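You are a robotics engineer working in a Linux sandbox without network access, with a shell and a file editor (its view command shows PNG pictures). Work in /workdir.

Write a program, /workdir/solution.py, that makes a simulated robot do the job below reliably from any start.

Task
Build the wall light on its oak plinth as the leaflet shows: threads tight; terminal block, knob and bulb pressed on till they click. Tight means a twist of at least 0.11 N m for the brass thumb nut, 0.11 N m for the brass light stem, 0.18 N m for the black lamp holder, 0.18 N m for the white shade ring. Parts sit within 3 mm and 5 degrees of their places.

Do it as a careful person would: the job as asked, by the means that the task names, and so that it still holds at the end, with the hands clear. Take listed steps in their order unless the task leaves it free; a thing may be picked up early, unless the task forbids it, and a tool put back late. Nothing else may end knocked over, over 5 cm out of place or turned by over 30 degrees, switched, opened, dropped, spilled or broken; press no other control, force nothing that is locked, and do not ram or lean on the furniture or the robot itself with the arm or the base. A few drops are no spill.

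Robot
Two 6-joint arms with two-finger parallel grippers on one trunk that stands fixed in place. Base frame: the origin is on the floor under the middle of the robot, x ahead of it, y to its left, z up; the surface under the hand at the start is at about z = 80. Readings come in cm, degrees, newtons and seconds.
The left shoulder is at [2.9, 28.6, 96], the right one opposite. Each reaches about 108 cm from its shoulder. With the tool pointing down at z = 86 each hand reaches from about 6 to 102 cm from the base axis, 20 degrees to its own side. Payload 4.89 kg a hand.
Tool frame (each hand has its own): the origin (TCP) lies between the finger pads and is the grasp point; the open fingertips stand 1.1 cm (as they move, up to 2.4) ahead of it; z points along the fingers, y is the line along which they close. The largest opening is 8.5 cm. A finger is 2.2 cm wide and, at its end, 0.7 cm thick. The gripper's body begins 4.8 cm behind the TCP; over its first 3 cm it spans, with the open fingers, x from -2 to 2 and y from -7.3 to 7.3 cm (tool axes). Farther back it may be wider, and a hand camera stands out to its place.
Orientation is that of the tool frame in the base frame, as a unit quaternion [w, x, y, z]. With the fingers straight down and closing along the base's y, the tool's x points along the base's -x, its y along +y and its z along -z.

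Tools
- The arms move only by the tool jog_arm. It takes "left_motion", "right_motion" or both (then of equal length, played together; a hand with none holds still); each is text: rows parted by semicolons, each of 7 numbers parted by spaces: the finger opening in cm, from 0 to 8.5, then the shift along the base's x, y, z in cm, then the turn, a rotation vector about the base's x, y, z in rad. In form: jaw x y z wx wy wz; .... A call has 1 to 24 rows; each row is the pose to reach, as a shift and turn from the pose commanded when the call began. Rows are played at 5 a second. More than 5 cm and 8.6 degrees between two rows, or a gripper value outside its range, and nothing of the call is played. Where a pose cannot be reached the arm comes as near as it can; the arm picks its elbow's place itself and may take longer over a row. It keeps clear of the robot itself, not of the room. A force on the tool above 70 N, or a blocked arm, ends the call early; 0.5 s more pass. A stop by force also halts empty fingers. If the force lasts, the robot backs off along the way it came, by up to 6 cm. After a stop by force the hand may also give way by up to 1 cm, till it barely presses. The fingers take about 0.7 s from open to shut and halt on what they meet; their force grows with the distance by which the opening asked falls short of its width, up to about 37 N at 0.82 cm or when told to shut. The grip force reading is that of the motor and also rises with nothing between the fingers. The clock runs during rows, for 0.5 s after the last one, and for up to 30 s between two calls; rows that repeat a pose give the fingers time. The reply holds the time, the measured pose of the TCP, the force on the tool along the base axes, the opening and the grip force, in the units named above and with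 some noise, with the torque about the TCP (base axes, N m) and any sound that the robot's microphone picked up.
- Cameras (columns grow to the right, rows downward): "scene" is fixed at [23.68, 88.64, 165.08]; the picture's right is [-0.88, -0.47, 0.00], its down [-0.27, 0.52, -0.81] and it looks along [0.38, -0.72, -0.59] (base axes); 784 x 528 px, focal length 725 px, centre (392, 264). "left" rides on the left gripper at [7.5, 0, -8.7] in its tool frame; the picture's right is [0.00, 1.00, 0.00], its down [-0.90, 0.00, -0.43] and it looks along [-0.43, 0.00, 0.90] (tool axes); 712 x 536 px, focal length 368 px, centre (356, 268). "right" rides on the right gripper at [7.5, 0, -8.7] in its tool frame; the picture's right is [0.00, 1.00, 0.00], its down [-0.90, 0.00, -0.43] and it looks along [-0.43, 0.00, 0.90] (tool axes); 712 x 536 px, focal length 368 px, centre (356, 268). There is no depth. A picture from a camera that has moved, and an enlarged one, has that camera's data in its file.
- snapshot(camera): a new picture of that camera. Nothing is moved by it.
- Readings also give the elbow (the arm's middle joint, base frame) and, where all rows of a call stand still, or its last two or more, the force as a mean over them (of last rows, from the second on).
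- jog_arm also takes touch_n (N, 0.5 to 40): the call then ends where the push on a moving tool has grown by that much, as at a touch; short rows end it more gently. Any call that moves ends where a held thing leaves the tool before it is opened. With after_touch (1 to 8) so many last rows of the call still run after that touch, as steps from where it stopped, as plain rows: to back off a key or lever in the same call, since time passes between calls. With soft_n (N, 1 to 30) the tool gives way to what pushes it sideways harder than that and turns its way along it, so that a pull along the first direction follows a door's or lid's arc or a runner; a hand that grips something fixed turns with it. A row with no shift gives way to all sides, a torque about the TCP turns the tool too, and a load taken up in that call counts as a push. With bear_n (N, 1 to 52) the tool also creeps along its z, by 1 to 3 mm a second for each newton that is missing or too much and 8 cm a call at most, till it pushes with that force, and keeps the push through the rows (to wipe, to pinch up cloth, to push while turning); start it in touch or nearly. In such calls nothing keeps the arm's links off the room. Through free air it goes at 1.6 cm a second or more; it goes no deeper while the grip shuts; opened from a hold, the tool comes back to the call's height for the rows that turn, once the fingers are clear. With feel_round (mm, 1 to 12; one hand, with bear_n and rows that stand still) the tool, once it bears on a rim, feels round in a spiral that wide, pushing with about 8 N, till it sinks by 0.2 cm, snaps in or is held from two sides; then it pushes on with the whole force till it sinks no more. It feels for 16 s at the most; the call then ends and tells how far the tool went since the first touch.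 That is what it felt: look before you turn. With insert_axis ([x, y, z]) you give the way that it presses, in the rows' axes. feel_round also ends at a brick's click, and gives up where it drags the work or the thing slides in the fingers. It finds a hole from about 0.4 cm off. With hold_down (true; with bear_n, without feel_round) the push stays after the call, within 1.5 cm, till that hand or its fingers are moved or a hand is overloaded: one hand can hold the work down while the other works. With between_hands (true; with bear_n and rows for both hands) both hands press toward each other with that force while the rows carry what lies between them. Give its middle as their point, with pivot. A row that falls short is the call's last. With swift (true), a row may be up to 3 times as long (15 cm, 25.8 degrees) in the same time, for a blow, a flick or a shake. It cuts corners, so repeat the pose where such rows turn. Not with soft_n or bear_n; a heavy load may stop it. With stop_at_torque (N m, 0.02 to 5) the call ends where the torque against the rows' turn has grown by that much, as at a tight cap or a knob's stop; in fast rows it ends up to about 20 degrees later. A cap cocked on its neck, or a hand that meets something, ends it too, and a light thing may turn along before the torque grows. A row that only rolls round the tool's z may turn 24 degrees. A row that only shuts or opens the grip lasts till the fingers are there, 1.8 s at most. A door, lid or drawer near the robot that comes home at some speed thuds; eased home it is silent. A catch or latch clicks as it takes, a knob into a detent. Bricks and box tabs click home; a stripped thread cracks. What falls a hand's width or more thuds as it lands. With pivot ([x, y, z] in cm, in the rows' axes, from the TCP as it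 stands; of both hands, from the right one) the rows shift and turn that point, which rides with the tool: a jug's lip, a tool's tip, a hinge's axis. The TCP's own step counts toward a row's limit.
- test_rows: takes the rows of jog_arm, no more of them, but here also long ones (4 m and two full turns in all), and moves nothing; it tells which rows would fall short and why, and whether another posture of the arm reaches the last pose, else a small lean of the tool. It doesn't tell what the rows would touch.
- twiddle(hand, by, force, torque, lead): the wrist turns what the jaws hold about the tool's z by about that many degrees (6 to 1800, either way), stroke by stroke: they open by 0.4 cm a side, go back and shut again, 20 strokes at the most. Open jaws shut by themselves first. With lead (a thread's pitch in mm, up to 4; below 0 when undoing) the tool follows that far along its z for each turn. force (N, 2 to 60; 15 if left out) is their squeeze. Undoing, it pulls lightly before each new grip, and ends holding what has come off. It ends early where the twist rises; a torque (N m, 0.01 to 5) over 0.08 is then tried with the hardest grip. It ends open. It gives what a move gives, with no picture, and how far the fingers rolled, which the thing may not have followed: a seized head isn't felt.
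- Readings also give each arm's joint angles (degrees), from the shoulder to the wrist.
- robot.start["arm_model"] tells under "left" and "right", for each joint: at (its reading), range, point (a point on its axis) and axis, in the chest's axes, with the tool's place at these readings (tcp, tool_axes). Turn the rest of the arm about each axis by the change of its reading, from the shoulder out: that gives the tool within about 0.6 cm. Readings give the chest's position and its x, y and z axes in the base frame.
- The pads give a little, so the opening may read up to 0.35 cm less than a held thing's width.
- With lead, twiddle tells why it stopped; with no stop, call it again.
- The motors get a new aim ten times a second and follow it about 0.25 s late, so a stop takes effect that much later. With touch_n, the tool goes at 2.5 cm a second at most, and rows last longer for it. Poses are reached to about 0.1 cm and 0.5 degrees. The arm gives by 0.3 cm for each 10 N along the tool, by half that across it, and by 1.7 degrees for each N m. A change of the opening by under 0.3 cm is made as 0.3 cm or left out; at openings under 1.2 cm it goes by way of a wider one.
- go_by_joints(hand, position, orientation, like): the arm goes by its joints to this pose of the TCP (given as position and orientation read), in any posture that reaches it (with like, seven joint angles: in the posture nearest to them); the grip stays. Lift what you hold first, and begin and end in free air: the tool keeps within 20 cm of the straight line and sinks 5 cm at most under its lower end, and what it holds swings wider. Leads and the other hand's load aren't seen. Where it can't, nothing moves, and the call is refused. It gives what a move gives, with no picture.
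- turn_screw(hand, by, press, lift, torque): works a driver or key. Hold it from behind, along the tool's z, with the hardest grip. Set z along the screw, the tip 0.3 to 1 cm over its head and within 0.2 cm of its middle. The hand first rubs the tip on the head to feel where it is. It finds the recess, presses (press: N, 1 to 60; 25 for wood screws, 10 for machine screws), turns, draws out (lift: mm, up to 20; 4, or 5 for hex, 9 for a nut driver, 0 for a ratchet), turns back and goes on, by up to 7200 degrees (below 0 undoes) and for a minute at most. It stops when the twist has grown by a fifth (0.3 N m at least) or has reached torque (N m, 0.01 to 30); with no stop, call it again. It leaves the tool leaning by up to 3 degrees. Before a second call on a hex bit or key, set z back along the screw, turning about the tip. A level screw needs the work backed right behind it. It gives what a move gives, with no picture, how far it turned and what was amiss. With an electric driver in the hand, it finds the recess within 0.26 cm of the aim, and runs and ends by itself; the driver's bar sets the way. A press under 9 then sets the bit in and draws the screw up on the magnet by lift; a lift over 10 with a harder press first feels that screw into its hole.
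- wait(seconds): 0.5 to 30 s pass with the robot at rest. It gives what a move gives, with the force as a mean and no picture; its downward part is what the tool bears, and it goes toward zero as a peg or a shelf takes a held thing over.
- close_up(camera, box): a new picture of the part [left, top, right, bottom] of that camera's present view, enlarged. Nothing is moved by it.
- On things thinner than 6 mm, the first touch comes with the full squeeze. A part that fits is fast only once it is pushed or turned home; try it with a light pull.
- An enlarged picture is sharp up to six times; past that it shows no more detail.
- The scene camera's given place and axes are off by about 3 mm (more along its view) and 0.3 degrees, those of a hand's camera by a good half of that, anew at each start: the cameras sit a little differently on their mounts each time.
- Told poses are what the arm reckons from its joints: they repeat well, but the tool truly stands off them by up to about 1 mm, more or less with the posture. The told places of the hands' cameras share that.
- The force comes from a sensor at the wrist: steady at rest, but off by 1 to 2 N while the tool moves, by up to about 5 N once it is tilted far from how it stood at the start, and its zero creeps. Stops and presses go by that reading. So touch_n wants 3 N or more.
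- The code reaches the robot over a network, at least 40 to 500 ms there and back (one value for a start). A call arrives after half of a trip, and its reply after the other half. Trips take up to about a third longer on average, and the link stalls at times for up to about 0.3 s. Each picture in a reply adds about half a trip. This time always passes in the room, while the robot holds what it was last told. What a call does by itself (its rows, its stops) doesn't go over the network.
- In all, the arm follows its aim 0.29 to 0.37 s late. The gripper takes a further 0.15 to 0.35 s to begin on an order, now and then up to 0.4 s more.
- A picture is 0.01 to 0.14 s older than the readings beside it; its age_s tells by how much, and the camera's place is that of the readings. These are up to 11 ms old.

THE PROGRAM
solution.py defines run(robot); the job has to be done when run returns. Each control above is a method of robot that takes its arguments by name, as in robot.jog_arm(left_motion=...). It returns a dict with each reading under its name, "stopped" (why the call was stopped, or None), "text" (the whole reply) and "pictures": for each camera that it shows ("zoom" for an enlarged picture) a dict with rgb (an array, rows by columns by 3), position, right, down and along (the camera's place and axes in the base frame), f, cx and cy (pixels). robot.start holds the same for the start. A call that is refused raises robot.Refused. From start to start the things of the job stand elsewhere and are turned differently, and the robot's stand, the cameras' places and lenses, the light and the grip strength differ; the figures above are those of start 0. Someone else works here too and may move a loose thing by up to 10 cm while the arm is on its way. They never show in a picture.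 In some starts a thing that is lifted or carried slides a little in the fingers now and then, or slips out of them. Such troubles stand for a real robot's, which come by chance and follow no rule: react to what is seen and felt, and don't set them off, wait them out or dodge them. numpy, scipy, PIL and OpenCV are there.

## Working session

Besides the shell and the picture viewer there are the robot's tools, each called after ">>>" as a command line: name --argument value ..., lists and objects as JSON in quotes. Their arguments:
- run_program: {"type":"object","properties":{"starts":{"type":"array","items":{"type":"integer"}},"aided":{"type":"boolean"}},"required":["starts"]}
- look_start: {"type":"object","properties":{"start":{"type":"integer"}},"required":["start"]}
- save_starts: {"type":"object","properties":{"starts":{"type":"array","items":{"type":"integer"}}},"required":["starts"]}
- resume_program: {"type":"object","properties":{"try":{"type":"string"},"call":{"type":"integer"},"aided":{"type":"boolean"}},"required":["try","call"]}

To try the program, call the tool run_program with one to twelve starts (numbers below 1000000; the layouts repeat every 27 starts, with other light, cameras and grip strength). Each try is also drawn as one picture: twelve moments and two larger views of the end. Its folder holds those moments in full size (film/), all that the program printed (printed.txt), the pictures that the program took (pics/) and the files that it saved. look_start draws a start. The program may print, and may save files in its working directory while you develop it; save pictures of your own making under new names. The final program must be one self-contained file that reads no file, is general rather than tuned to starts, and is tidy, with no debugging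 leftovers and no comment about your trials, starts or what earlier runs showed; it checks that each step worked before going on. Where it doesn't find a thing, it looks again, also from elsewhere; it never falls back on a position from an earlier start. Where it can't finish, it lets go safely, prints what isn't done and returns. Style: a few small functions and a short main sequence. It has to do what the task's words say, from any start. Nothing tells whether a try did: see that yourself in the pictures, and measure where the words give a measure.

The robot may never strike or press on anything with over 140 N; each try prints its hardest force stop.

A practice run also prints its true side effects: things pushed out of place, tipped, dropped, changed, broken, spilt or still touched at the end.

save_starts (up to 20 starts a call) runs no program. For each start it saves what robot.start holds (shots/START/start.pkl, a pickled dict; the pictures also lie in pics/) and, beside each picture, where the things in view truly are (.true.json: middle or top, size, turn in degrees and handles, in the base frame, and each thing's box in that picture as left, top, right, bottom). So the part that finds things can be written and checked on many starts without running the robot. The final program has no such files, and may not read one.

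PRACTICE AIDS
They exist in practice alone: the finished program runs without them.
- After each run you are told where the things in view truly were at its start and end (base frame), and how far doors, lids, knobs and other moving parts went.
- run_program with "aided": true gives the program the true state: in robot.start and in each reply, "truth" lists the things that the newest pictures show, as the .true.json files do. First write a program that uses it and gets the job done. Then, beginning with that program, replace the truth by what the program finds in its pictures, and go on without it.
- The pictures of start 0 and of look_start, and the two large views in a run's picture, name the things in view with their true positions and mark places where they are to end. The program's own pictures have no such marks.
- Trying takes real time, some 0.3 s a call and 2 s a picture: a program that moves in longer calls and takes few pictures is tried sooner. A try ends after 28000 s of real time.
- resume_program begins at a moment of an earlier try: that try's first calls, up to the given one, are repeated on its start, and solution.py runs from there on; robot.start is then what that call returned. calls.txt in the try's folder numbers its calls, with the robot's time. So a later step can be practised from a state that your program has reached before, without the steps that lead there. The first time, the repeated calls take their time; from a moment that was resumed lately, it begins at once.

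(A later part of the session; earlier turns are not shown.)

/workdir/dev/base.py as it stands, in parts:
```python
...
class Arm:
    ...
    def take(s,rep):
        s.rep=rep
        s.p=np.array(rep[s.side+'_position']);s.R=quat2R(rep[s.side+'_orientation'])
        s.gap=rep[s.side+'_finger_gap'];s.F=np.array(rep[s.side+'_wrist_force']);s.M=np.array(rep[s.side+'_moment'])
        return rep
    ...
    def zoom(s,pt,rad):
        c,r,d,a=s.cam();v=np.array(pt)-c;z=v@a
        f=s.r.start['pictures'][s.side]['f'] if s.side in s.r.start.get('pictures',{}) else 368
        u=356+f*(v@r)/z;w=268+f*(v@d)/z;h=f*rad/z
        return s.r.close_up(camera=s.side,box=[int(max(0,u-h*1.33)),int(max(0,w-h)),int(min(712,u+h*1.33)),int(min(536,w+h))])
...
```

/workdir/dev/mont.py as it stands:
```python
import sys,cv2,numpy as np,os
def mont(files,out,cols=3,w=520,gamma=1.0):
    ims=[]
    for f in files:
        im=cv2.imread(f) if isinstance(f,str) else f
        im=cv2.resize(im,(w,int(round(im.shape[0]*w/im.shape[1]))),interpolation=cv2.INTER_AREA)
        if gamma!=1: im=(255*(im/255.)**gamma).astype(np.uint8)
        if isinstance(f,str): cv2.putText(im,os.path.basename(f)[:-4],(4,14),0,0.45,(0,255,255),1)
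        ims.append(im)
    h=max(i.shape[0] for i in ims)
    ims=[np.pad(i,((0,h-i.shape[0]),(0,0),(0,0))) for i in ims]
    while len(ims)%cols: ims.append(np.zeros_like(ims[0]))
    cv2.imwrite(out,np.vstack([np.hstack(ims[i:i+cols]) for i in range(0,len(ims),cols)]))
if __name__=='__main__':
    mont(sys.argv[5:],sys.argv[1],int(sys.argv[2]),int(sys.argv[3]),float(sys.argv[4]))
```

View /tmp/a.png

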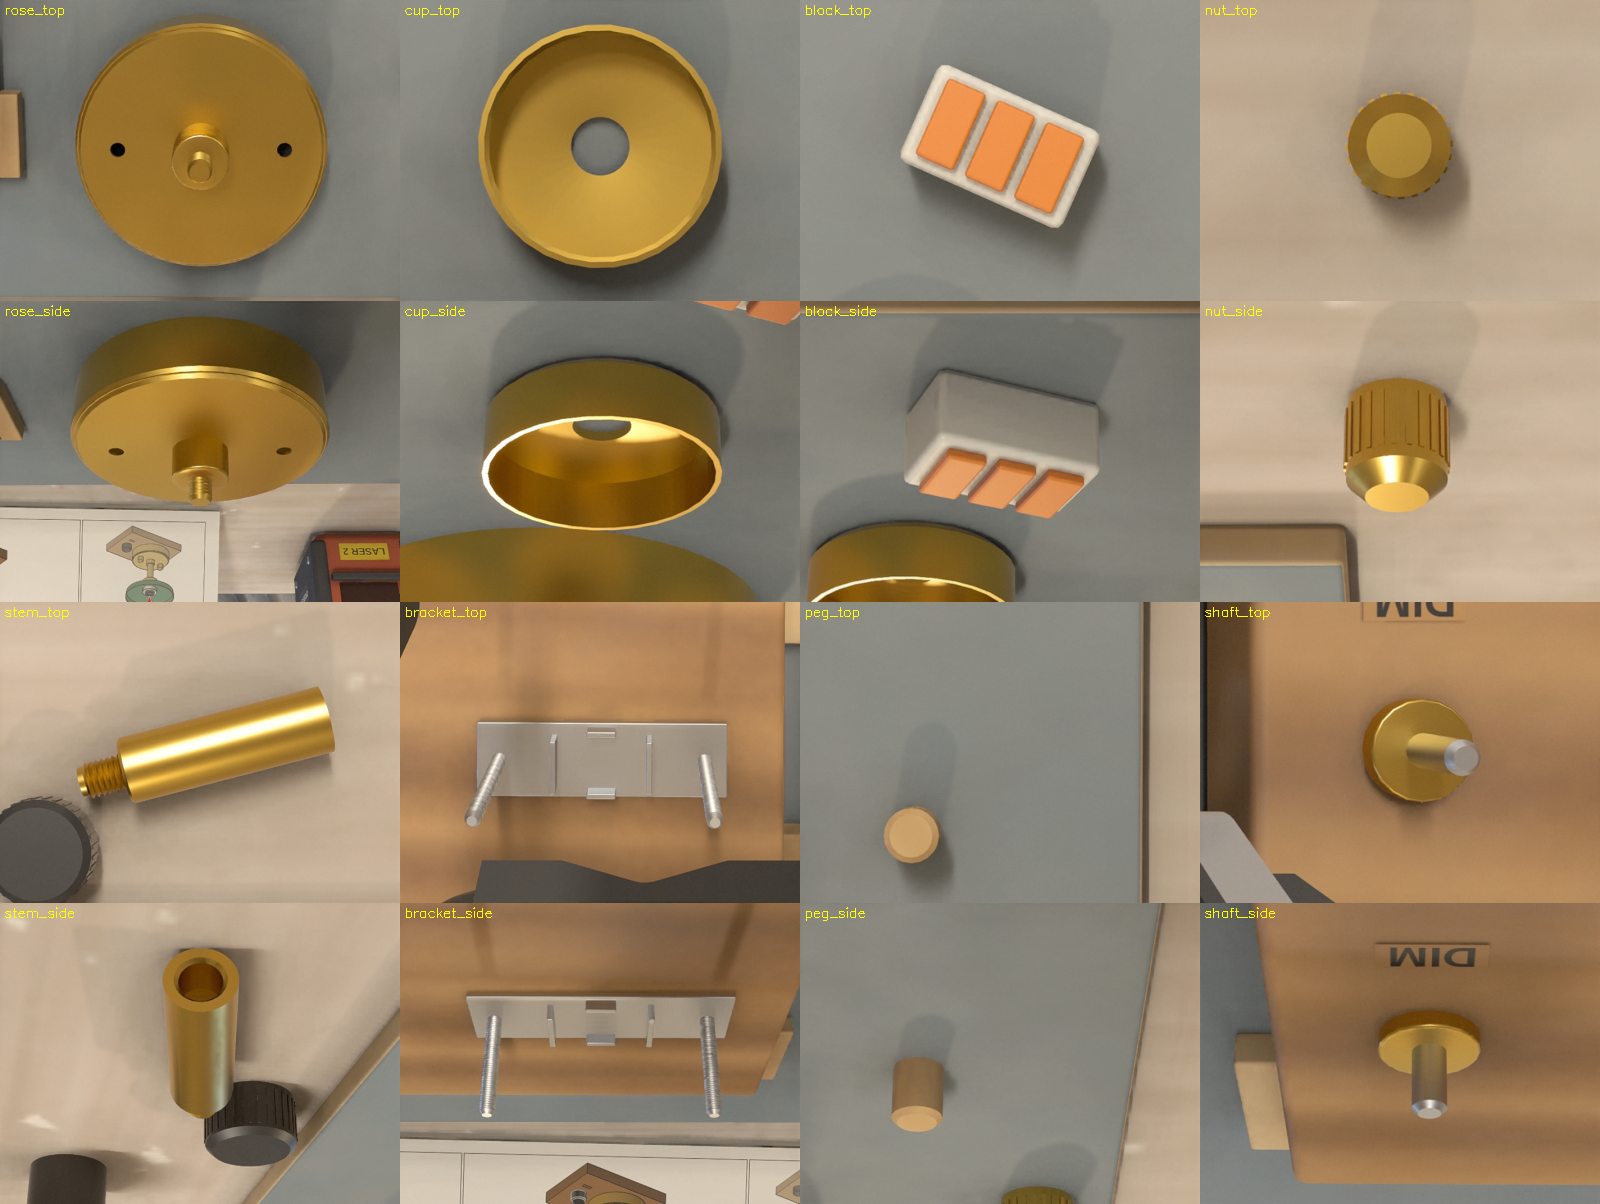

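View /tmp/b.png

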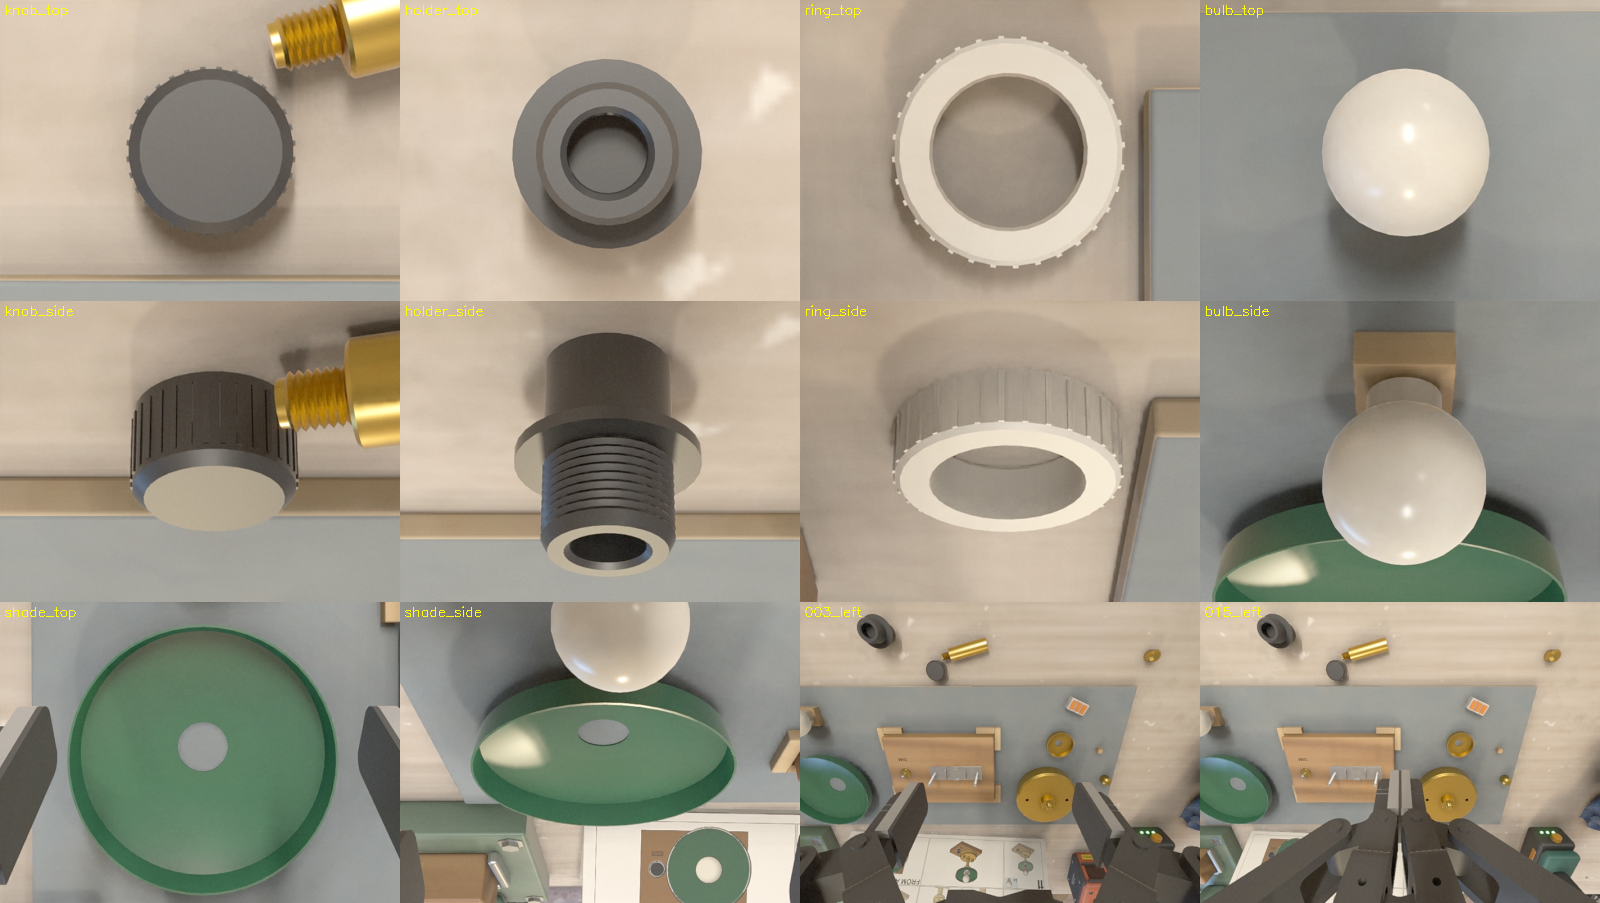

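```bash
cd /workdir; cat > dev/meas.py <<'E'
import sys,json,cv2,numpy as np
from scipy.optimize import least_squares
from scipy.ndimage import map_coordinates
from mont import mont
def load(f):
    c=json.load(open(f+'.json'));c={k:np.array(v) if isinstance(v,list) else v for k,v in c.items()};c['rgb']=cv2.imread(f+'.png')[:,:,::-1];return c
def proj(c,P):
    v=np.asarray(P,float)-c['position'];z=v@c['along']
    return np.stack([c['cx']+c['f']*(v@c['right'])/z-.5,c['cy']+c['f']*(v@c['down'])/z-.5],-1)
def ray(c,uv):
    d=c['along']+c['right']*(uv[0]+.5-c['cx'])/c['f']+c['down']*(uv[1]+.5-c['cy'])/c['f'];return d/np.linalg.norm(d)
def onz(c,uv,z):
    d=ray(c,uv);return c['position']+d*(z-c['position'][2])/d[2]
def tri(cs,uvs):
    A=np.zeros((3,3));b=np.zeros(3)
    for c,uv in zip(cs,uvs):
        d=ray(c,uv);M=np.eye(3)-np.outer(d,d);A+=M;b+=M@c['position']
    return np.linalg.solve(A,b)
def sideview(c,centre,rmax,zlo,zhi,s=120):
    """picture resampled on the vertical plane through the axis that holds the camera: gives r,z of circles' near and far points"""
    d=np.array(centre)-c['position'];d[2]=0;d/=np.linalg.norm(d);e=np.cross(d,[0,0,1])
    r,z=np.meshgrid(np.arange(-rmax,rmax,1/s),np.arange(zhi,zlo,-1/s))
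    P=np.array([centre[0],centre[1],0])+r[...,None]*e+z[...,None]*np.array([0,0,1])
    uv=proj(c,P).astype(np.float32)
    im=cv2.remap(np.ascontiguousarray(c['rgb'][:,:,::-1]),uv[...,0],uv[...,1],cv2.INTER_CUBIC)
    im=(255*(im/255.)**.65).astype(np.uint8)
    for zz in np.arange(np.ceil(zlo*2)/2,zhi,.5):
        y=int((zhi-zz)*s);cv2.line(im,(0,y),(im.shape[1],y),(255,255,0) if zz%1==0 else (200,120,0),1);cv2.putText(im,'%.1f'%zz,(2,y-2),0,.4,(0,0,255),1)
    for rr in np.arange(-np.floor(rmax*2)/2,rmax,.5):
        x=int((rr+rmax)*s);cv2.line(im,(x,0),(x,im.shape[0]),(255,255,0) if rr%1==0 else (200,120,0),1)
    return im
E
cd dev; python3 - <<'E'
from meas import *
D='../runs/006_start1/'
for n in ['rose','cup','nut','bracket','shaft','knob','holder','ring','bulb','shade','stem','block','peg']:
    for v in ['top','side']:
        c=load(D+n+'_'+v);print(n,v,c['position'].round(2),c['along'].round(3),round(c['f']),c['rgb'].shape)
E
ls -la --time-style=full-iso ../runs/006_start1 | sort -k7 | sed -n '2,4p;$p' | cut -c30-
```

```text
rose top [ 75.57  14.12 111.08] [ 0.119 -0.006 -0.993] 1181 (536, 712, 3)
rose side [64.63 13.38 95.77] [ 0.87   0.003 -0.493] 1032 (536, 712, 3)
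cup top [ 76.1   15.   105.54] [ 0.004  0.005 -1.   ] 2295 (536, 712, 3)
cup side [54.42 15.04 93.73] [ 0.872  0.001 -0.49 ] 2378 (536, 712, 3)
nut top [ 62.65  27.04 104.77] [ 0.006 -0.003 -1.   ] 2667 (536, 712, 3)
nut side [40.94 26.96 93.14] [ 0.871  0.004 -0.492] 2789 (536, 712, 3)
bracket top [ 69.17  -1.03 106.2 ] [-0.    -0.001 -1.   ] 1160 (536, 712, 3)
bracket side [59.22 -2.52 96.71] [ 0.873  0.    -0.488] 1331 (536, 712, 3)
shaft top [ 78.36 -24.9  107.23] [ 0.004 -0.001 -1.   ] 2437 (536, 712, 3)
shaft side [ 59.22 -11.47  95.82] [ 0.873  0.004 -0.488] 2563 (536, 712, 3)
knob top [ 64.76  -4.35 104.93] [-0.003 -0.005 -1.   ] 2450 (536, 712, 3)
knob side [42.98 -4.31 93.2 ] [ 0.871 -0.    -0.492] 2570 (536, 712, 3)
holder top [ 59.96 -11.11 106.39] [-0.     0.006 -1.   ] 2014 (536, 712, 3)
holder side [ 38.12 -11.14  94.59] [ 0.869  0.004 -0.495] 2078 (536, 712, 3)
ring top [ 68.12 -38.54 104.67] [ 0.002 -0.001 -1.   ] 2269 (536, 712, 3)
ring side [ 46.35 -38.59  92.95] [ 0.87  -0.002 -0.494] 2378 (536, 712, 3)
bulb top [ 71.41 -25.09 108.28] [ 0.002 -0.002 -1.   ] 1530 (536, 712, 3)
bulb side [ 49.76 -25.16  96.54] [ 0.87  -0.002 -0.494] 1589 (536, 712, 3)
shade top [ 78.38 -25.44 107.27] [ 0.003 -0.001 -1.   ] 780 (536, 712, 3)
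shade side [ 58.54 -25.65  97.31] [ 0.868  0.003 -0.496] 947 (536, 712, 3)
stem top [ 62.    -0.15 104.9 ] [-0.002 -0.    -1.   ] 1605 (536, 712, 3)
stem side [56.69 20.99 93.24] [ 0.211 -0.843 -0.494] 1670 (536, 712, 3)
block top [ 70.    16.9  105.64] [-0.009 -0.005 -1.   ] 2467 (536, 712, 3)
block side [48.02 16.82 93.89] [ 0.869 -0.002 -0.494] 2563 (536, 712, 3)
peg top [ 75.91  23.52 105.35] [-0.002 -0.002 -1.   ] 2474 (536, 712, 3)
peg side [54.11 23.46 93.61] [ 0.869 -0.002 -0.495] 2563 (536, 712, 3)
980 1970-01-01 00:00:00.000000000 +0000 calls.txt
689 1970-01-01 00:00:00.000000000 +0000 film.png
096 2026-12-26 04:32:42.477313056 +0000 ..
096 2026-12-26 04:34:47.093318312 +0000 .
```

```bash
cd /workdir/dev; python3 - <<'E'
from meas import *
D='../runs/006_start1/'
ims=[]
for n,c,r,lo,hi,s in [('nut',[62.8,27,80.8],1.25,79.3,82.3,160),('knob',[64.8,-4.4,80.8],1.6,79,82.75,125),('cup',[76.3,15,81.5],2.5,79.5,83.7,80),('shaft',[81,-11.5,83.5],1.25,82.2,85.2,160),
  ('holder',[59.9,-11.2,82.2],2.25,79,85.6,89),('ring',[68.2,-38.6,80.6],2.5,78.5,82.7,80),('bulb',[71.5,-25.2,84.1],2.5,80,87.7,80),('rose',[86.5,13.5,83.4],2,82.5,86.5,100)]:
    ims.append(sideview(load(D+n+'_side'),c,r,lo,hi,s))
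mont(ims,'/tmp/a.png',4,400)
E
```

```text
(no output)
```

View /tmp/a.png

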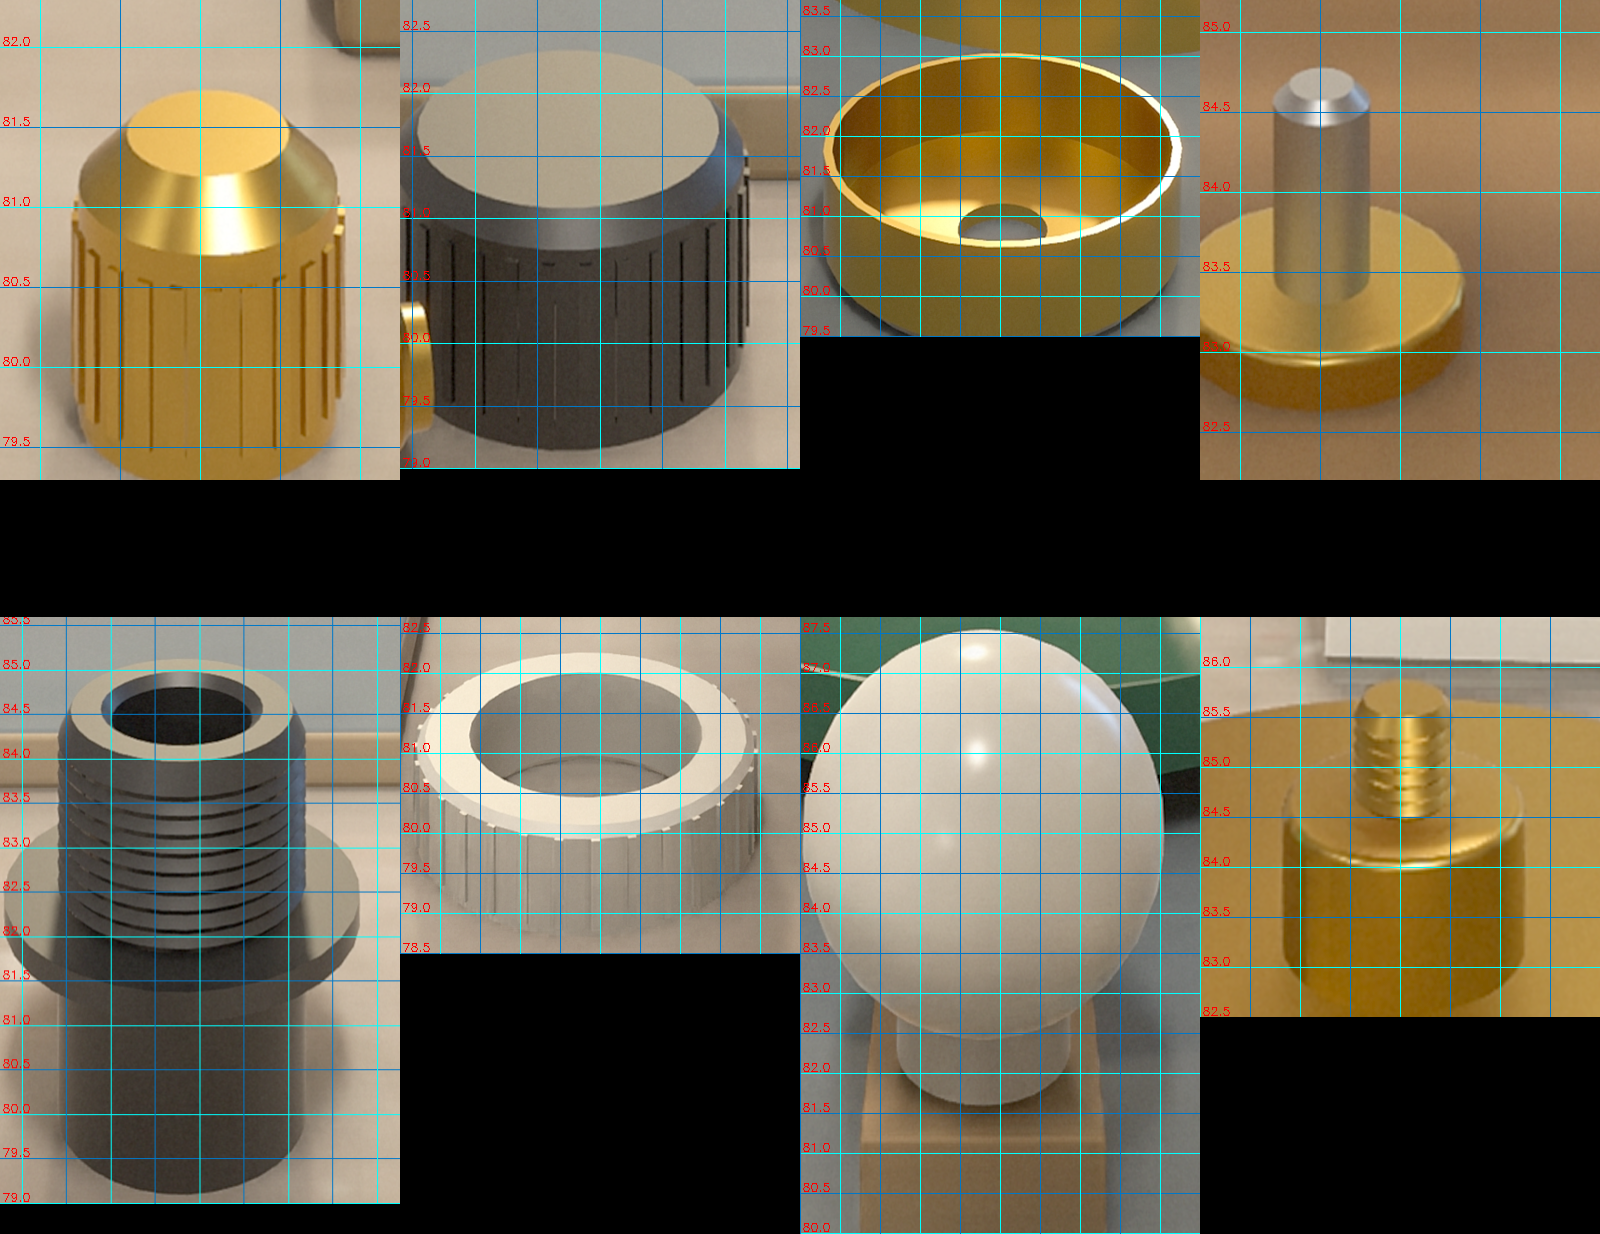

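```bash
cd /workdir; python3 - <<'E'
import sys;sys.path.insert(0,'dev')
from mont import *
import pickle
ims=[]
for s in range(2,22):
    st=pickle.load(open(f'shots/{s}/start.pkl','rb'))
    im=st['pictures']['left' if s%2 else 'right']['rgb'][:,:,::-1].copy()
    cv2.putText(im,str(s),(10,30),0,1,(0,255,255),2);ims.append(im)
mont(ims,'/tmp/a.png',5,360)
for s in range(27):
    st=pickle.load(open(f'shots/{s}/start.pkl','rb'));print(s,st['left_position'],st['right_position'],st['pictures']['left']['f'],st['pictures']['right']['f'],st['chest position'],st['pictures']['left']['cx'],st['left_finger_gap']) if s<8 else 0
E
```

```text
0 [57.74, 16.23, 110.73] [60.93, -36.13, 107.72] 368.3 368.3 [-0.01, -0.01, 96.01] 356.0 8.53
1 [53.78, 15.73, 112.11] [49.87, -25.63, 115.62] 368.3 368.3 [0.0, -0.01, 96.01] 356.0 8.52
2 [52.8, 18.78, 110.55] [54.51, -26.68, 109.72] 368.3 368.3 [0.0, -0.0, 95.99] 356.0 8.53
3 [56.85, 22.29, 113.01] [58.8, -28.97, 106.18] 368.3 368.3 [-0.0, 0.01, 96.02] 356.0 8.52
4 [55.55, 7.36, 106.74] [62.65, -32.82, 105.66] 368.3 368.3 [0.01, 0.0, 96.02] 356.0 8.52
5 [56.24, 20.21, 106.42] [53.88, -15.39, 112.76] 368.3 368.3 [-0.01, 0.01, 95.99] 356.0 8.51
6 [59.04, 21.06, 108.68] [57.32, -24.98, 114.03] 368.3 368.3 [-0.0, -0.01, 96.0] 356.0 8.53
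7 [54.14, 14.56, 107.01] [59.44, -44.89, 108.66] 368.3 368.3 [-0.0, -0.01, 95.99] 356.0 8.53
```

View /tmp/a.png

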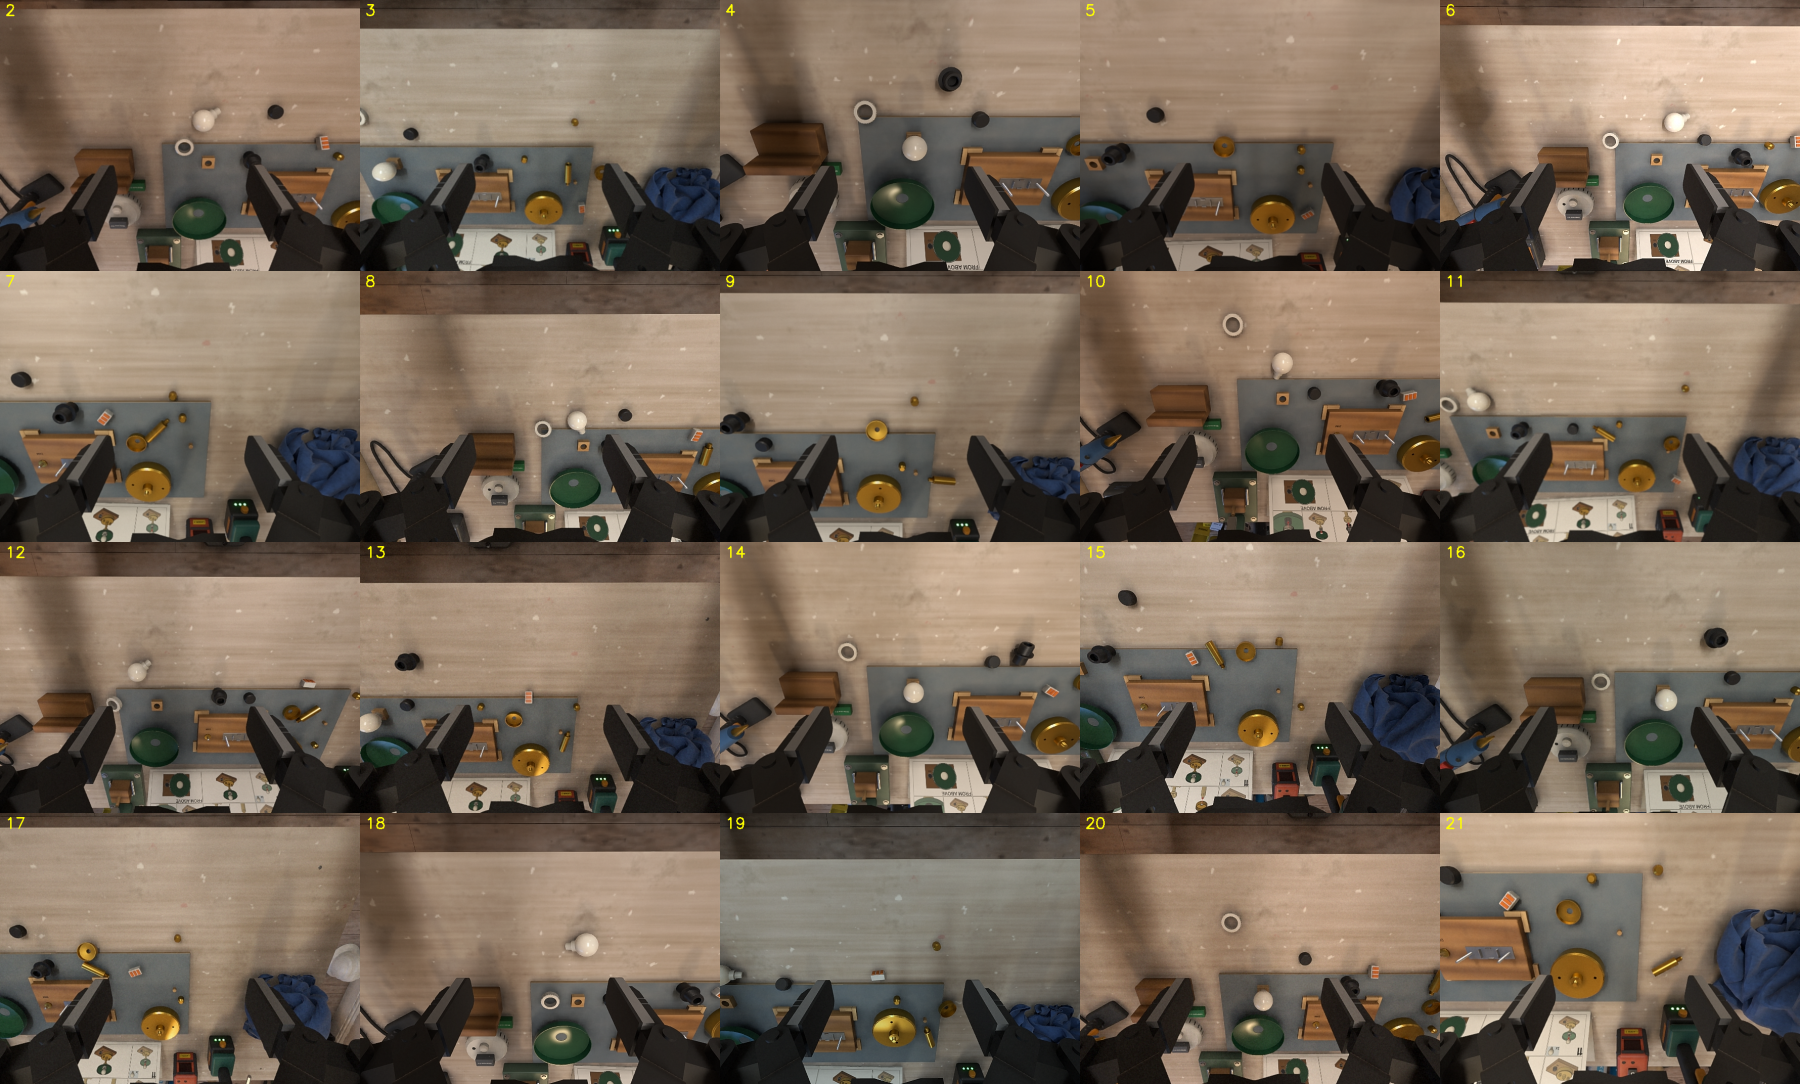

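```bash
cd /workdir/dev; cat > p1_geometry.py <<'E'
import itertools

import cv2
import numpy as np
from scipy.spatial.transform import Rotation

# ---------------------------------------------------------------- poses (4 x 4, cm)

X, Y, Z = np.eye(3)


def unit(v):
    return v / np.maximum(np.linalg.norm(v, axis=-1, keepdims=True), 1e-9)


def pose(place=(0, 0, 0), axes=np.eye(3)):
    out = np.eye(4)
    out[:3, :3], out[:3, 3] = axes, place
    return out


def turn(axis, degrees):
    return pose(axes=Rotation.from_rotvec(np.multiply(axis, np.radians(degrees))).as_matrix())


def inv(frame):
    return np.linalg.inv(frame)


def carry(frame, points):
    return np.asarray(points, float) @ frame[:3, :3].T + frame[:3, 3]


def shifted(frame, by):
    return pose(by) @ frame


def angle(a, b):
    return np.degrees(np.arccos(np.clip(unit(a) @ unit(b), -1, 1)))


def heading(v):
    return np.degrees(np.arctan2(v[1], v[0]))
E
cat > p2_shapes.py <<'E'
from p1_geometry import *
# ---------------------------------------------------------------- shapes

EDGE_STEP = 0.12


def line_points(a, b):
    count = int(np.clip(np.linalg.norm(b - a) / EDGE_STEP, 2, 24))
    along = (np.arange(count)[:, None] + 0.5) / count
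    return a + along * (b - a), np.tile(unit(b - a), (count, 1))


def circle_points(centre, radius, normal=Z):
    count = int(np.clip(2 * np.pi * radius / EDGE_STEP, 16, 90))
    t = np.linspace(0, 2 * np.pi, count, endpoint=False)[:, None]
    u = unit(np.cross(normal, X if abs(normal[0]) < 0.9 else Y))
    v = np.cross(normal, u)
    return centre + radius * (np.cos(t) * u + np.sin(t) * v), np.cos(t) * v - np.sin(t) * u


class Turned:
    """A solid of revolution; its (radius, height) outline runs from the foot's middle to the top's."""

    def __init__(self, outline, at=(0, 0, 0)):
        self.outline, self.at = np.array(outline, float), np.array(at, float)
        radius, height = self.outline.max(0)
        self.low, self.high = self.at - [radius, radius, 0], self.at + [radius, radius, height]
        self.section = np.zeros((int(radius * 50) + 3, int(height * 50) + 3), np.uint8)
        cv2.fillPoly(self.section, [np.round(self.outline[:, ::-1] * 50 + [1, 0]).astype(np.int32)], 1)
        self.section = cv2.erode(self.section, np.ones((3, 3), np.uint8))
        self.rims = [circle_points(self.at + z * Z, r) for r, z in self.outline if r > 0]

    def holds(self, points):
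        p = points - self.at
        r = np.minimum(np.hypot(p[..., 0], p[..., 1]) * 50 + 0.5, self.section.shape[0] - 1)
        z = np.clip(p[..., 2] * 50 + 1.5, 0, self.section.shape[1] - 1)
        return self.section[r.astype(int), z.astype(int)] > 0

    def edges(self, eye):
        found, eye = list(self.rims), eye - self.at
        for (r0, z0), (r1, z1) in zip(self.outline, self.outline[1:]):
            if z1 - z0 > 0.15:
                cos = (r0 + (r1 - r0) / (z1 - z0) * (eye[2] - z0)) / max(np.hypot(*eye[:2]), 1e-6)
                for side in (-1, 1) if abs(cos) < 1 else ():
                    t = np.arctan2(eye[1], eye[0]) + side * np.arccos(cos)
                    out = np.array([np.cos(t), np.sin(t), 0])
                    found.append(line_points(self.at + r0 * out + z0 * Z, self.at + r1 * out + z1 * Z))
        return found


class Ball:
    def __init__(self, radius, at):
        self.radius, self.at = radius, np.array(at, float)
        self.low, self.high = self.at - radius, self.at + radius

    def holds(self, points):
        return np.linalg.norm(points - self.at, axis=-1) < self.radius - 0.02

    def edges(self, eye):
        sine = self.radius / np.linalg.norm(eye - self.at)
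        normal = unit(eye - self.at)
        return [circle_points(self.at + self.radius * sine * normal, self.radius * np.sqrt(1 - sine ** 2), normal)]


class Box:
    def __init__(self, size, at):
        self.low, self.high = np.subtract(at, np.multiply(size, [0.5, 0.5, 0])), np.add(at, np.multiply(size, [0.5, 0.5, 1]))
        corners = np.array(list(itertools.product(*zip(self.low, self.high))))
        self.lines = [line_points(a, b) for a, b in itertools.combinations(corners, 2) if np.count_nonzero(a - b) == 1]

    def holds(self, points):
        return ((points > self.low + 0.02) & (points < self.high - 0.02)).all(-1)

    def edges(self, eye):
        return self.lines


class Shape:
    """A rigid group of solids; z = 0 is its foot."""

    def __init__(self, *solids):
        self.solids = solids
        self.low, self.high = np.min([s.low for s in solids], 0), np.max([s.high for s in solids], 0)
        self.middle = (self.low + self.high) / 2

    def hides(self, points, eye):
        """Which of the points this shape screens from the eye."""
        hidden, rays = np.zeros(len(points), bool), unit(eye - points) + 1e-9
        for solid in self.solids:
            a, b = (solid.low - points) / rays, (solid.high - points) / rays
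            near, far = np.maximum(np.minimum(a, b).max(1), 0.03), np.maximum(a, b).min(1)
            test = np.flatnonzero((far > near) & ~hidden)
            steps = near[test, None] + (far - near)[test, None] * np.linspace(0.01, 0.99, 48)
            hidden[test] = solid.holds(points[test, None] + steps[..., None] * rays[test, None]).any(1)
        return hidden

    def edges(self, eye):
        """Points on the edges and outlines that the eye sees, with their directions."""
        points, along = map(np.vstack, zip(*[e for solid in self.solids for e in solid.edges(eye)]))
        seen = ~self.hides(points, eye)
        return points[seen], along[seen]


STUD_SPAN = 3.5
STUD = [(0, 0), (0.25, 0), (0.25, 3.53), (0.15, 3.65), (0, 3.65)]
SHAPES = dict(
    block=Shape(Box((3.0, 1.8, 1.2), (0, 0, 0)), *[Box((0.7, 1.4, 0.2), (x, 0, 1.2)) for x in (-0.9, 0, 0.9)]),
    rose=Shape(Turned([(0, 0), (5.5, 0), (5.5, 2.5), (5.3, 2.7), (1.2, 2.7), (1.2, 4.1), (0.5, 4.1), (0.5, 4.88), (0.4, 5), (0, 5)]),
               *[Turned([(0, 0), (0.3, 0), (0, 0.01)], (x, 0, 2.7)) for x in (-STUD_SPAN, STUD_SPAN)]),
    nut=Shape(Turned([(0, 1.1), (0.27, 1.1), (0.27, 0), (0.8, 0), (0.8, 1.4), (0.5, 1.7), (0, 1.7)])),
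    knob=Shape(Turned([(0, 1.1), (0.32, 1.1), (0.32, 0), (1.4, 0), (1.4, 1.5), (1.2, 1.7), (0, 1.7)])),
    stem=Shape(Turned([(0, 1.1), (0.55, 1.1), (0.55, 0), (0.9, 0), (0.9, 5.5), (0.5, 5.5), (0.5, 6.7), (0, 6.7)])),
    cup=Shape(Turned([(0.55, 0), (2.2, 0), (2.2, 1.3), (2.07, 1.3), (2.07, 0.3), (0.55, 0.3)])),
    holder=Shape(Turned([(0, 1.1), (0.55, 1.1), (0.55, 0), (1.4, 0), (1.4, 2), (2, 2), (2, 2.3), (1.4, 2.3), (1.4, 4.35),
                         (1.25, 4.5), (0.9, 4.5), (0.8, 4.4), (0.8, 3.2), (0, 3.2)])),
    shade=Shape(Turned([(1.47, 0), (7, 1), (7, 3), (6.85, 3), (6.85, 1.2), (1.47, 0.2)])),
    ring=Shape(Turned([(1.45, 0), (2.1, 0), (2.1, 1.2), (1.45, 1.2)])),
    bulb=Shape(Turned([(0, 0), (0.75, 0), (0.75, 1.2), (1.1, 1.2), (1.1, 2.2), (0, 2.2)]), Ball(2.25, (0, 0, 4.15))),
    studs=Shape(*[Turned(STUD, (x, 0, 0.15)) for x in (-STUD_SPAN, STUD_SPAN)], Box((8.4, 2.4, 0.15), (0, 0, 0))),
    shaft=Shape(Turned([(0, 0), (0.9, 0), (0.9, 0.3), (0.3, 0.3), (0.3, 1.5), (0.2, 1.6), (0, 1.6)])),
)
E
cat > p3_vision.py <<'E'
from p2_shapes import *
# ---------------------------------------------------------------- fitting shapes to pictures


class View:
    """A picture, its camera's pose, and the shapes (with their poses) that may stand in the way."""

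    def __init__(self, rgb, camera, f, centre, screens=()):
        self.rgb, self.camera, self.f, self.centre, self.screens = rgb, camera, f, np.subtract(centre, 0.5), screens
        self.eye, self.blurred = camera[:3, 3], {}

    def project(self, points):
        local = carry(inv(self.camera), points)
        depth = np.maximum(local[..., 2], 1e-3)
        return self.centre + self.f * local[..., :2] / depth[..., None], depth

    def rays(self, pixels):
        flat = (np.asarray(pixels, float) - self.centre) / self.f
        return unit(np.concatenate([flat, np.ones_like(flat[..., :1])], -1) @ self.camera[:3, :3].T)

    def shows(self, points):
        pixels, depth = self.project(points)
        seen = (depth > 1) & (pixels > 2).all(-1) & (pixels < np.subtract(self.rgb.shape[1::-1], 3)).all(-1)
        for shape, frame in self.screens:
            seen[seen] = ~shape.hides(carry(inv(frame), points[seen]), carry(inv(frame), self.eye))
        return seen

    def sample(self, pixels, blur):
        """Brightness and two colour differences, on a log scale, at the pixels."""
        level = max(0, int(round(2 * np.log2(max(blur, 0.1) / 0.8))))
        if level not in self.blurred:
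            r, g, b = np.log(cv2.GaussianBlur(self.rgb.astype(np.float32), (0, 0), 0.8 * 2 ** (level / 2)) + 20).transpose(2, 0, 1)
            self.blurred[level] = np.dstack([(r + g + b) / 3, r - g, (r + g) / 2 - b])
        return cv2.remap(self.blurred[level], pixels.astype(np.float32), None, cv2.INTER_LINEAR, borderMode=cv2.BORDER_REPLICATE)


def edge_offsets(view, shape, frame, reach):
    """For each seen edge point: how its offset grows with the pose, and the picture's edges nearby with their strengths."""
    points, along = shape.edges(carry(inv(frame), view.eye))
    points, along = carry(frame, points), along @ frame[:3, :3].T
    seen = view.shows(points)
    if seen.sum() < 8:
        return np.zeros((0, 6)), np.zeros((0, 4)), np.zeros((0, 4))
    points, along = points[seen], along[seen]
    pixels, depth = view.project(points)
    across = unit(np.cross(along, points - view.eye))
    way = unit((view.project(points + 0.01 * along)[0] - pixels)[:, ::-1] * [1, -1])
    scale = ((view.project(points + 0.01 * across)[0] - pixels) * way).sum(1) / 0.01
    step = max(reach / 12, 0.7 * np.median(depth) / view.f)
    offsets = np.arange(-14, 15) * step
    strip = view.sample(pixels[:, None] + (way * scale[:, None])[:, None] * offsets[:, None], 0.7 * step * np.median(abs(scale)))
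    slope = np.linalg.norm(strip[:, 2:] - strip[:, :-2], axis=2)
    left, mid, right = slope[:, :-2], slope[:, 1:-1], slope[:, 2:]
    peaks = np.where((mid >= left) & (mid > right), mid, 0)
    places = offsets[2:-2] + step * np.clip(0.5 * (left - right) / np.minimum(left - 2 * mid + right, -1e-6), -0.5, 0.5)
    best = np.argsort(-peaks, axis=1)[:, :4]
    peaks, places = np.take_along_axis(peaks, best, 1), np.take_along_axis(places, best, 1)
    growth = np.hstack([across, np.cross(points - carry(frame, shape.middle), across)])
    return growth, places, peaks ** 2 / (peaks ** 2 + 0.06 ** 2) * (0.6 + 0.4 * peaks / (peaks[:, :1] + 1e-6))


def fit(views, shape, guess, play, reach=0.5, finest=0.08):
    """The shape's pose near the guess and the share of its edges that the views confirm.

    The rows of play are the independent ways (shift in cm, turn in rad) by which the guess may be off.
    """
    frame, drift, rng = guess, np.zeros(len(play)), np.random.default_rng(0)
    reaches = np.geomspace(reach, finest, 1 + int(np.ceil(np.log(reach / finest) / np.log(2.2))))
    for stage, reach in enumerate(reaches):
        growth, places, strength = map(np.vstack, zip(*[edge_offsets(v, shape, frame, reach) for v in views]))
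        if len(growth) < 20:
            return guess, 0.0
        growth = growth @ play.T
        steps = rng.normal(size=(24 if stage == 0 else 8, len(play))) * np.minimum(1, 0.4 * reach / (abs(growth).max(0) + 1e-9))
        steps[0] = 0
        for width in np.geomspace(reach / 4, reach / 9, 7):
            miss = places - (steps @ growth.T)[..., None]
            match = strength * np.exp(-0.5 * (miss / width) ** 2)
            weight = match.max(2)
            pull = (match * miss).sum(2) / (match.sum(2) + 1e-9)
            stiffness = width ** 2 * len(growth) / 60
            normal = (growth.T * weight[:, None]) @ growth + stiffness * np.eye(len(play))
            steps += np.linalg.solve(normal, ((weight * pull) @ growth - stiffness * (drift + steps))[..., None])[..., 0]
        best = np.argmax(weight.mean(1) - ((drift + steps) ** 2).sum(1) / 120)
        drift += steps[best]
        move, middle = steps[best] @ play, carry(frame, shape.middle)
        frame = pose(middle + move[:3], Rotation.from_rotvec(move[3:]).as_matrix()) @ shifted(frame, -middle)
    return frame, weight[best].mean()


def freedom(shift, degrees, axes=np.eye(3)):
    """The play for fit: shifts along, and turns about, the three axes."""
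    rows = np.kron(np.eye(2), axes.T) * np.r_[np.broadcast_to(shift, 3), np.radians(np.broadcast_to(degrees, 3))][:, None]
    return rows[rows.any(1)]
E
cat > dbg.py <<'E'
from p3_vision import *
import json
from mont import mont
def mkview(c):
    A=np.array([c['right'],c['down'],c['along']],float).T
    u,_,vt=np.linalg.svd(A)
    return View(np.ascontiguousarray(c['rgb']),pose(c['position'],u@vt),c['f'],(c['cx'],c['cy']))
def loadview(f):
    c=json.load(open(f+'.json'));c['rgb']=cv2.imread(f+'.png')[:,:,::-1];return mkview(c)
def draw(v,items,crop=True,gamma=.75,text=None,size=500):
    im=(255*(v.rgb[:,:,::-1]/255.)**gamma).astype(np.uint8).copy()
    px=[]
    for k,(sh,T) in enumerate(items):
        p,_=sh.edges(carry(inv(T),v.eye));p=carry(T,p);p=p[v.shows(p)]
        px.append(v.project(p)[0])
    o=np.zeros(2);s=1
    if crop and px and len(np.vstack(px)):
        a=np.vstack(px);c=(a.min(0)+a.max(0))/2;h=(a.max(0)-a.min(0)).max()*.62+4
        s=size/(2*h);o=c-h
        im=cv2.warpAffine(im,np.array([[s,0,-o[0]*s],[0,s,-o[1]*s]]),(size,size),flags=cv2.INTER_CUBIC)
    for k,q in enumerate(px):
        for x,y in (q-o)*s: cv2.circle(im,(int(round(x*16)),int(round(y*16))),20,[(255,0,255),(255,255,0),(0,0,255)][k%3],-1,cv2.LINE_AA,4)
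    if text: cv2.putText(im,text,(4,18),0,.55,(0,0,0),3);cv2.putText(im,text,(4,18),0,.55,(0,255,255),1)
    return im
def fmt(T): return 'p %s tilt %.1f dir %.0f yaw %.1f'%(T[:3,3].round(3),angle(T[:3,2],Z),heading(T[:3,2]),heading(T[:3,0]))
E
cat > t_geo.py <<'E'
from dbg import *
import time,sys
D='../runs/006_start1/'
G={'rose':pose([86.5,13.5,80.9])@turn(Z,90),'cup':pose([76.3,15,80.9]),'block':pose([69.9,16.9,80.9])@turn(Z,66),'nut':pose([62.8,27,80]),
'stem':pose([62.1,-.1,80.9])@turn(Z,14)@turn(X,90)@pose([0,0,-3.35]),'studs':pose([81,-2.5,83.1])@turn(Z,90),'knob':pose([64.8,-4.4,80]),'holder':pose([59.9,-11.2,80]),'ring':pose([68.2,-38.6,80]),
'bulb':pose([71.5,-25.2,80.9]),'shade':pose([84.8,-25.7,80.9]),'shaft':pose([81,-11.7,83.1])}
ims=[]
for n,T in G.items():
    vs=[loadview(D+{'studs':'bracket'}.get(n,n)+'_'+k) for k in ('top','side')]
    t=time.time();F,sc=fit(vs,SHAPES[n],T,freedom(.3,(0,0,5) if n in('rose','block','studs','stem') else 0))
    print(n,fmt(F),'score %.2f'%sc,'t %.2f'%(time.time()-t))
    if n in sys.argv[1:]: ims+=[draw(v,[(SHAPES[n],F)],text=n) for v in vs]
mont(ims,'/tmp/a.png',4,460)
E
python3 t_geo.py rose cup block stem studs shade
```

```text
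rose p [86.371 13.452 80.702] tilt 0.0 dir 0 yaw 89.7 score 0.26 t 0.11
cup p [76.098 14.972 80.765] tilt 0.0 dir 0 yaw 0.0 score 0.34 t 0.09
block p [69.719 16.835 80.952] tilt 0.0 dir 0 yaw 66.4 score 0.48 t 0.09
nut p [62.657 26.952 79.847] tilt 0.0 dir 0 yaw 0.0 score 0.56 t 0.08
stem p [61.21   3.16  80.796] tilt 90.0 dir -76 yaw 14.4 score 0.37 t 0.07
studs p [80.806 -2.327 83.056] tilt 0.0 dir 0 yaw 90.0 score 0.27 t 0.07
knob p [64.757 -4.185 80.078] tilt 0.0 dir 0 yaw 0.0 score 0.54 t 0.06
holder p [ 59.899 -11.014  80.094] tilt 0.0 dir 0 yaw 0.0 score 0.39 t 0.09
ring p [ 68.163 -38.404  80.103] tilt 0.0 dir 0 yaw 0.0 score 0.45 t 0.07
bulb p [ 71.477 -24.987  80.971] tilt 0.0 dir 0 yaw 0.0 score 0.34 t 0.06
shade p [ 84.712 -25.531  81.227] tilt 0.0 dir 0 yaw 0.0 score 0.21 t 0.06
shaft p [ 81.354 -11.601  83.137] tilt 0.0 dir 0 yaw 0.0 score 0.13 t 0.06
```

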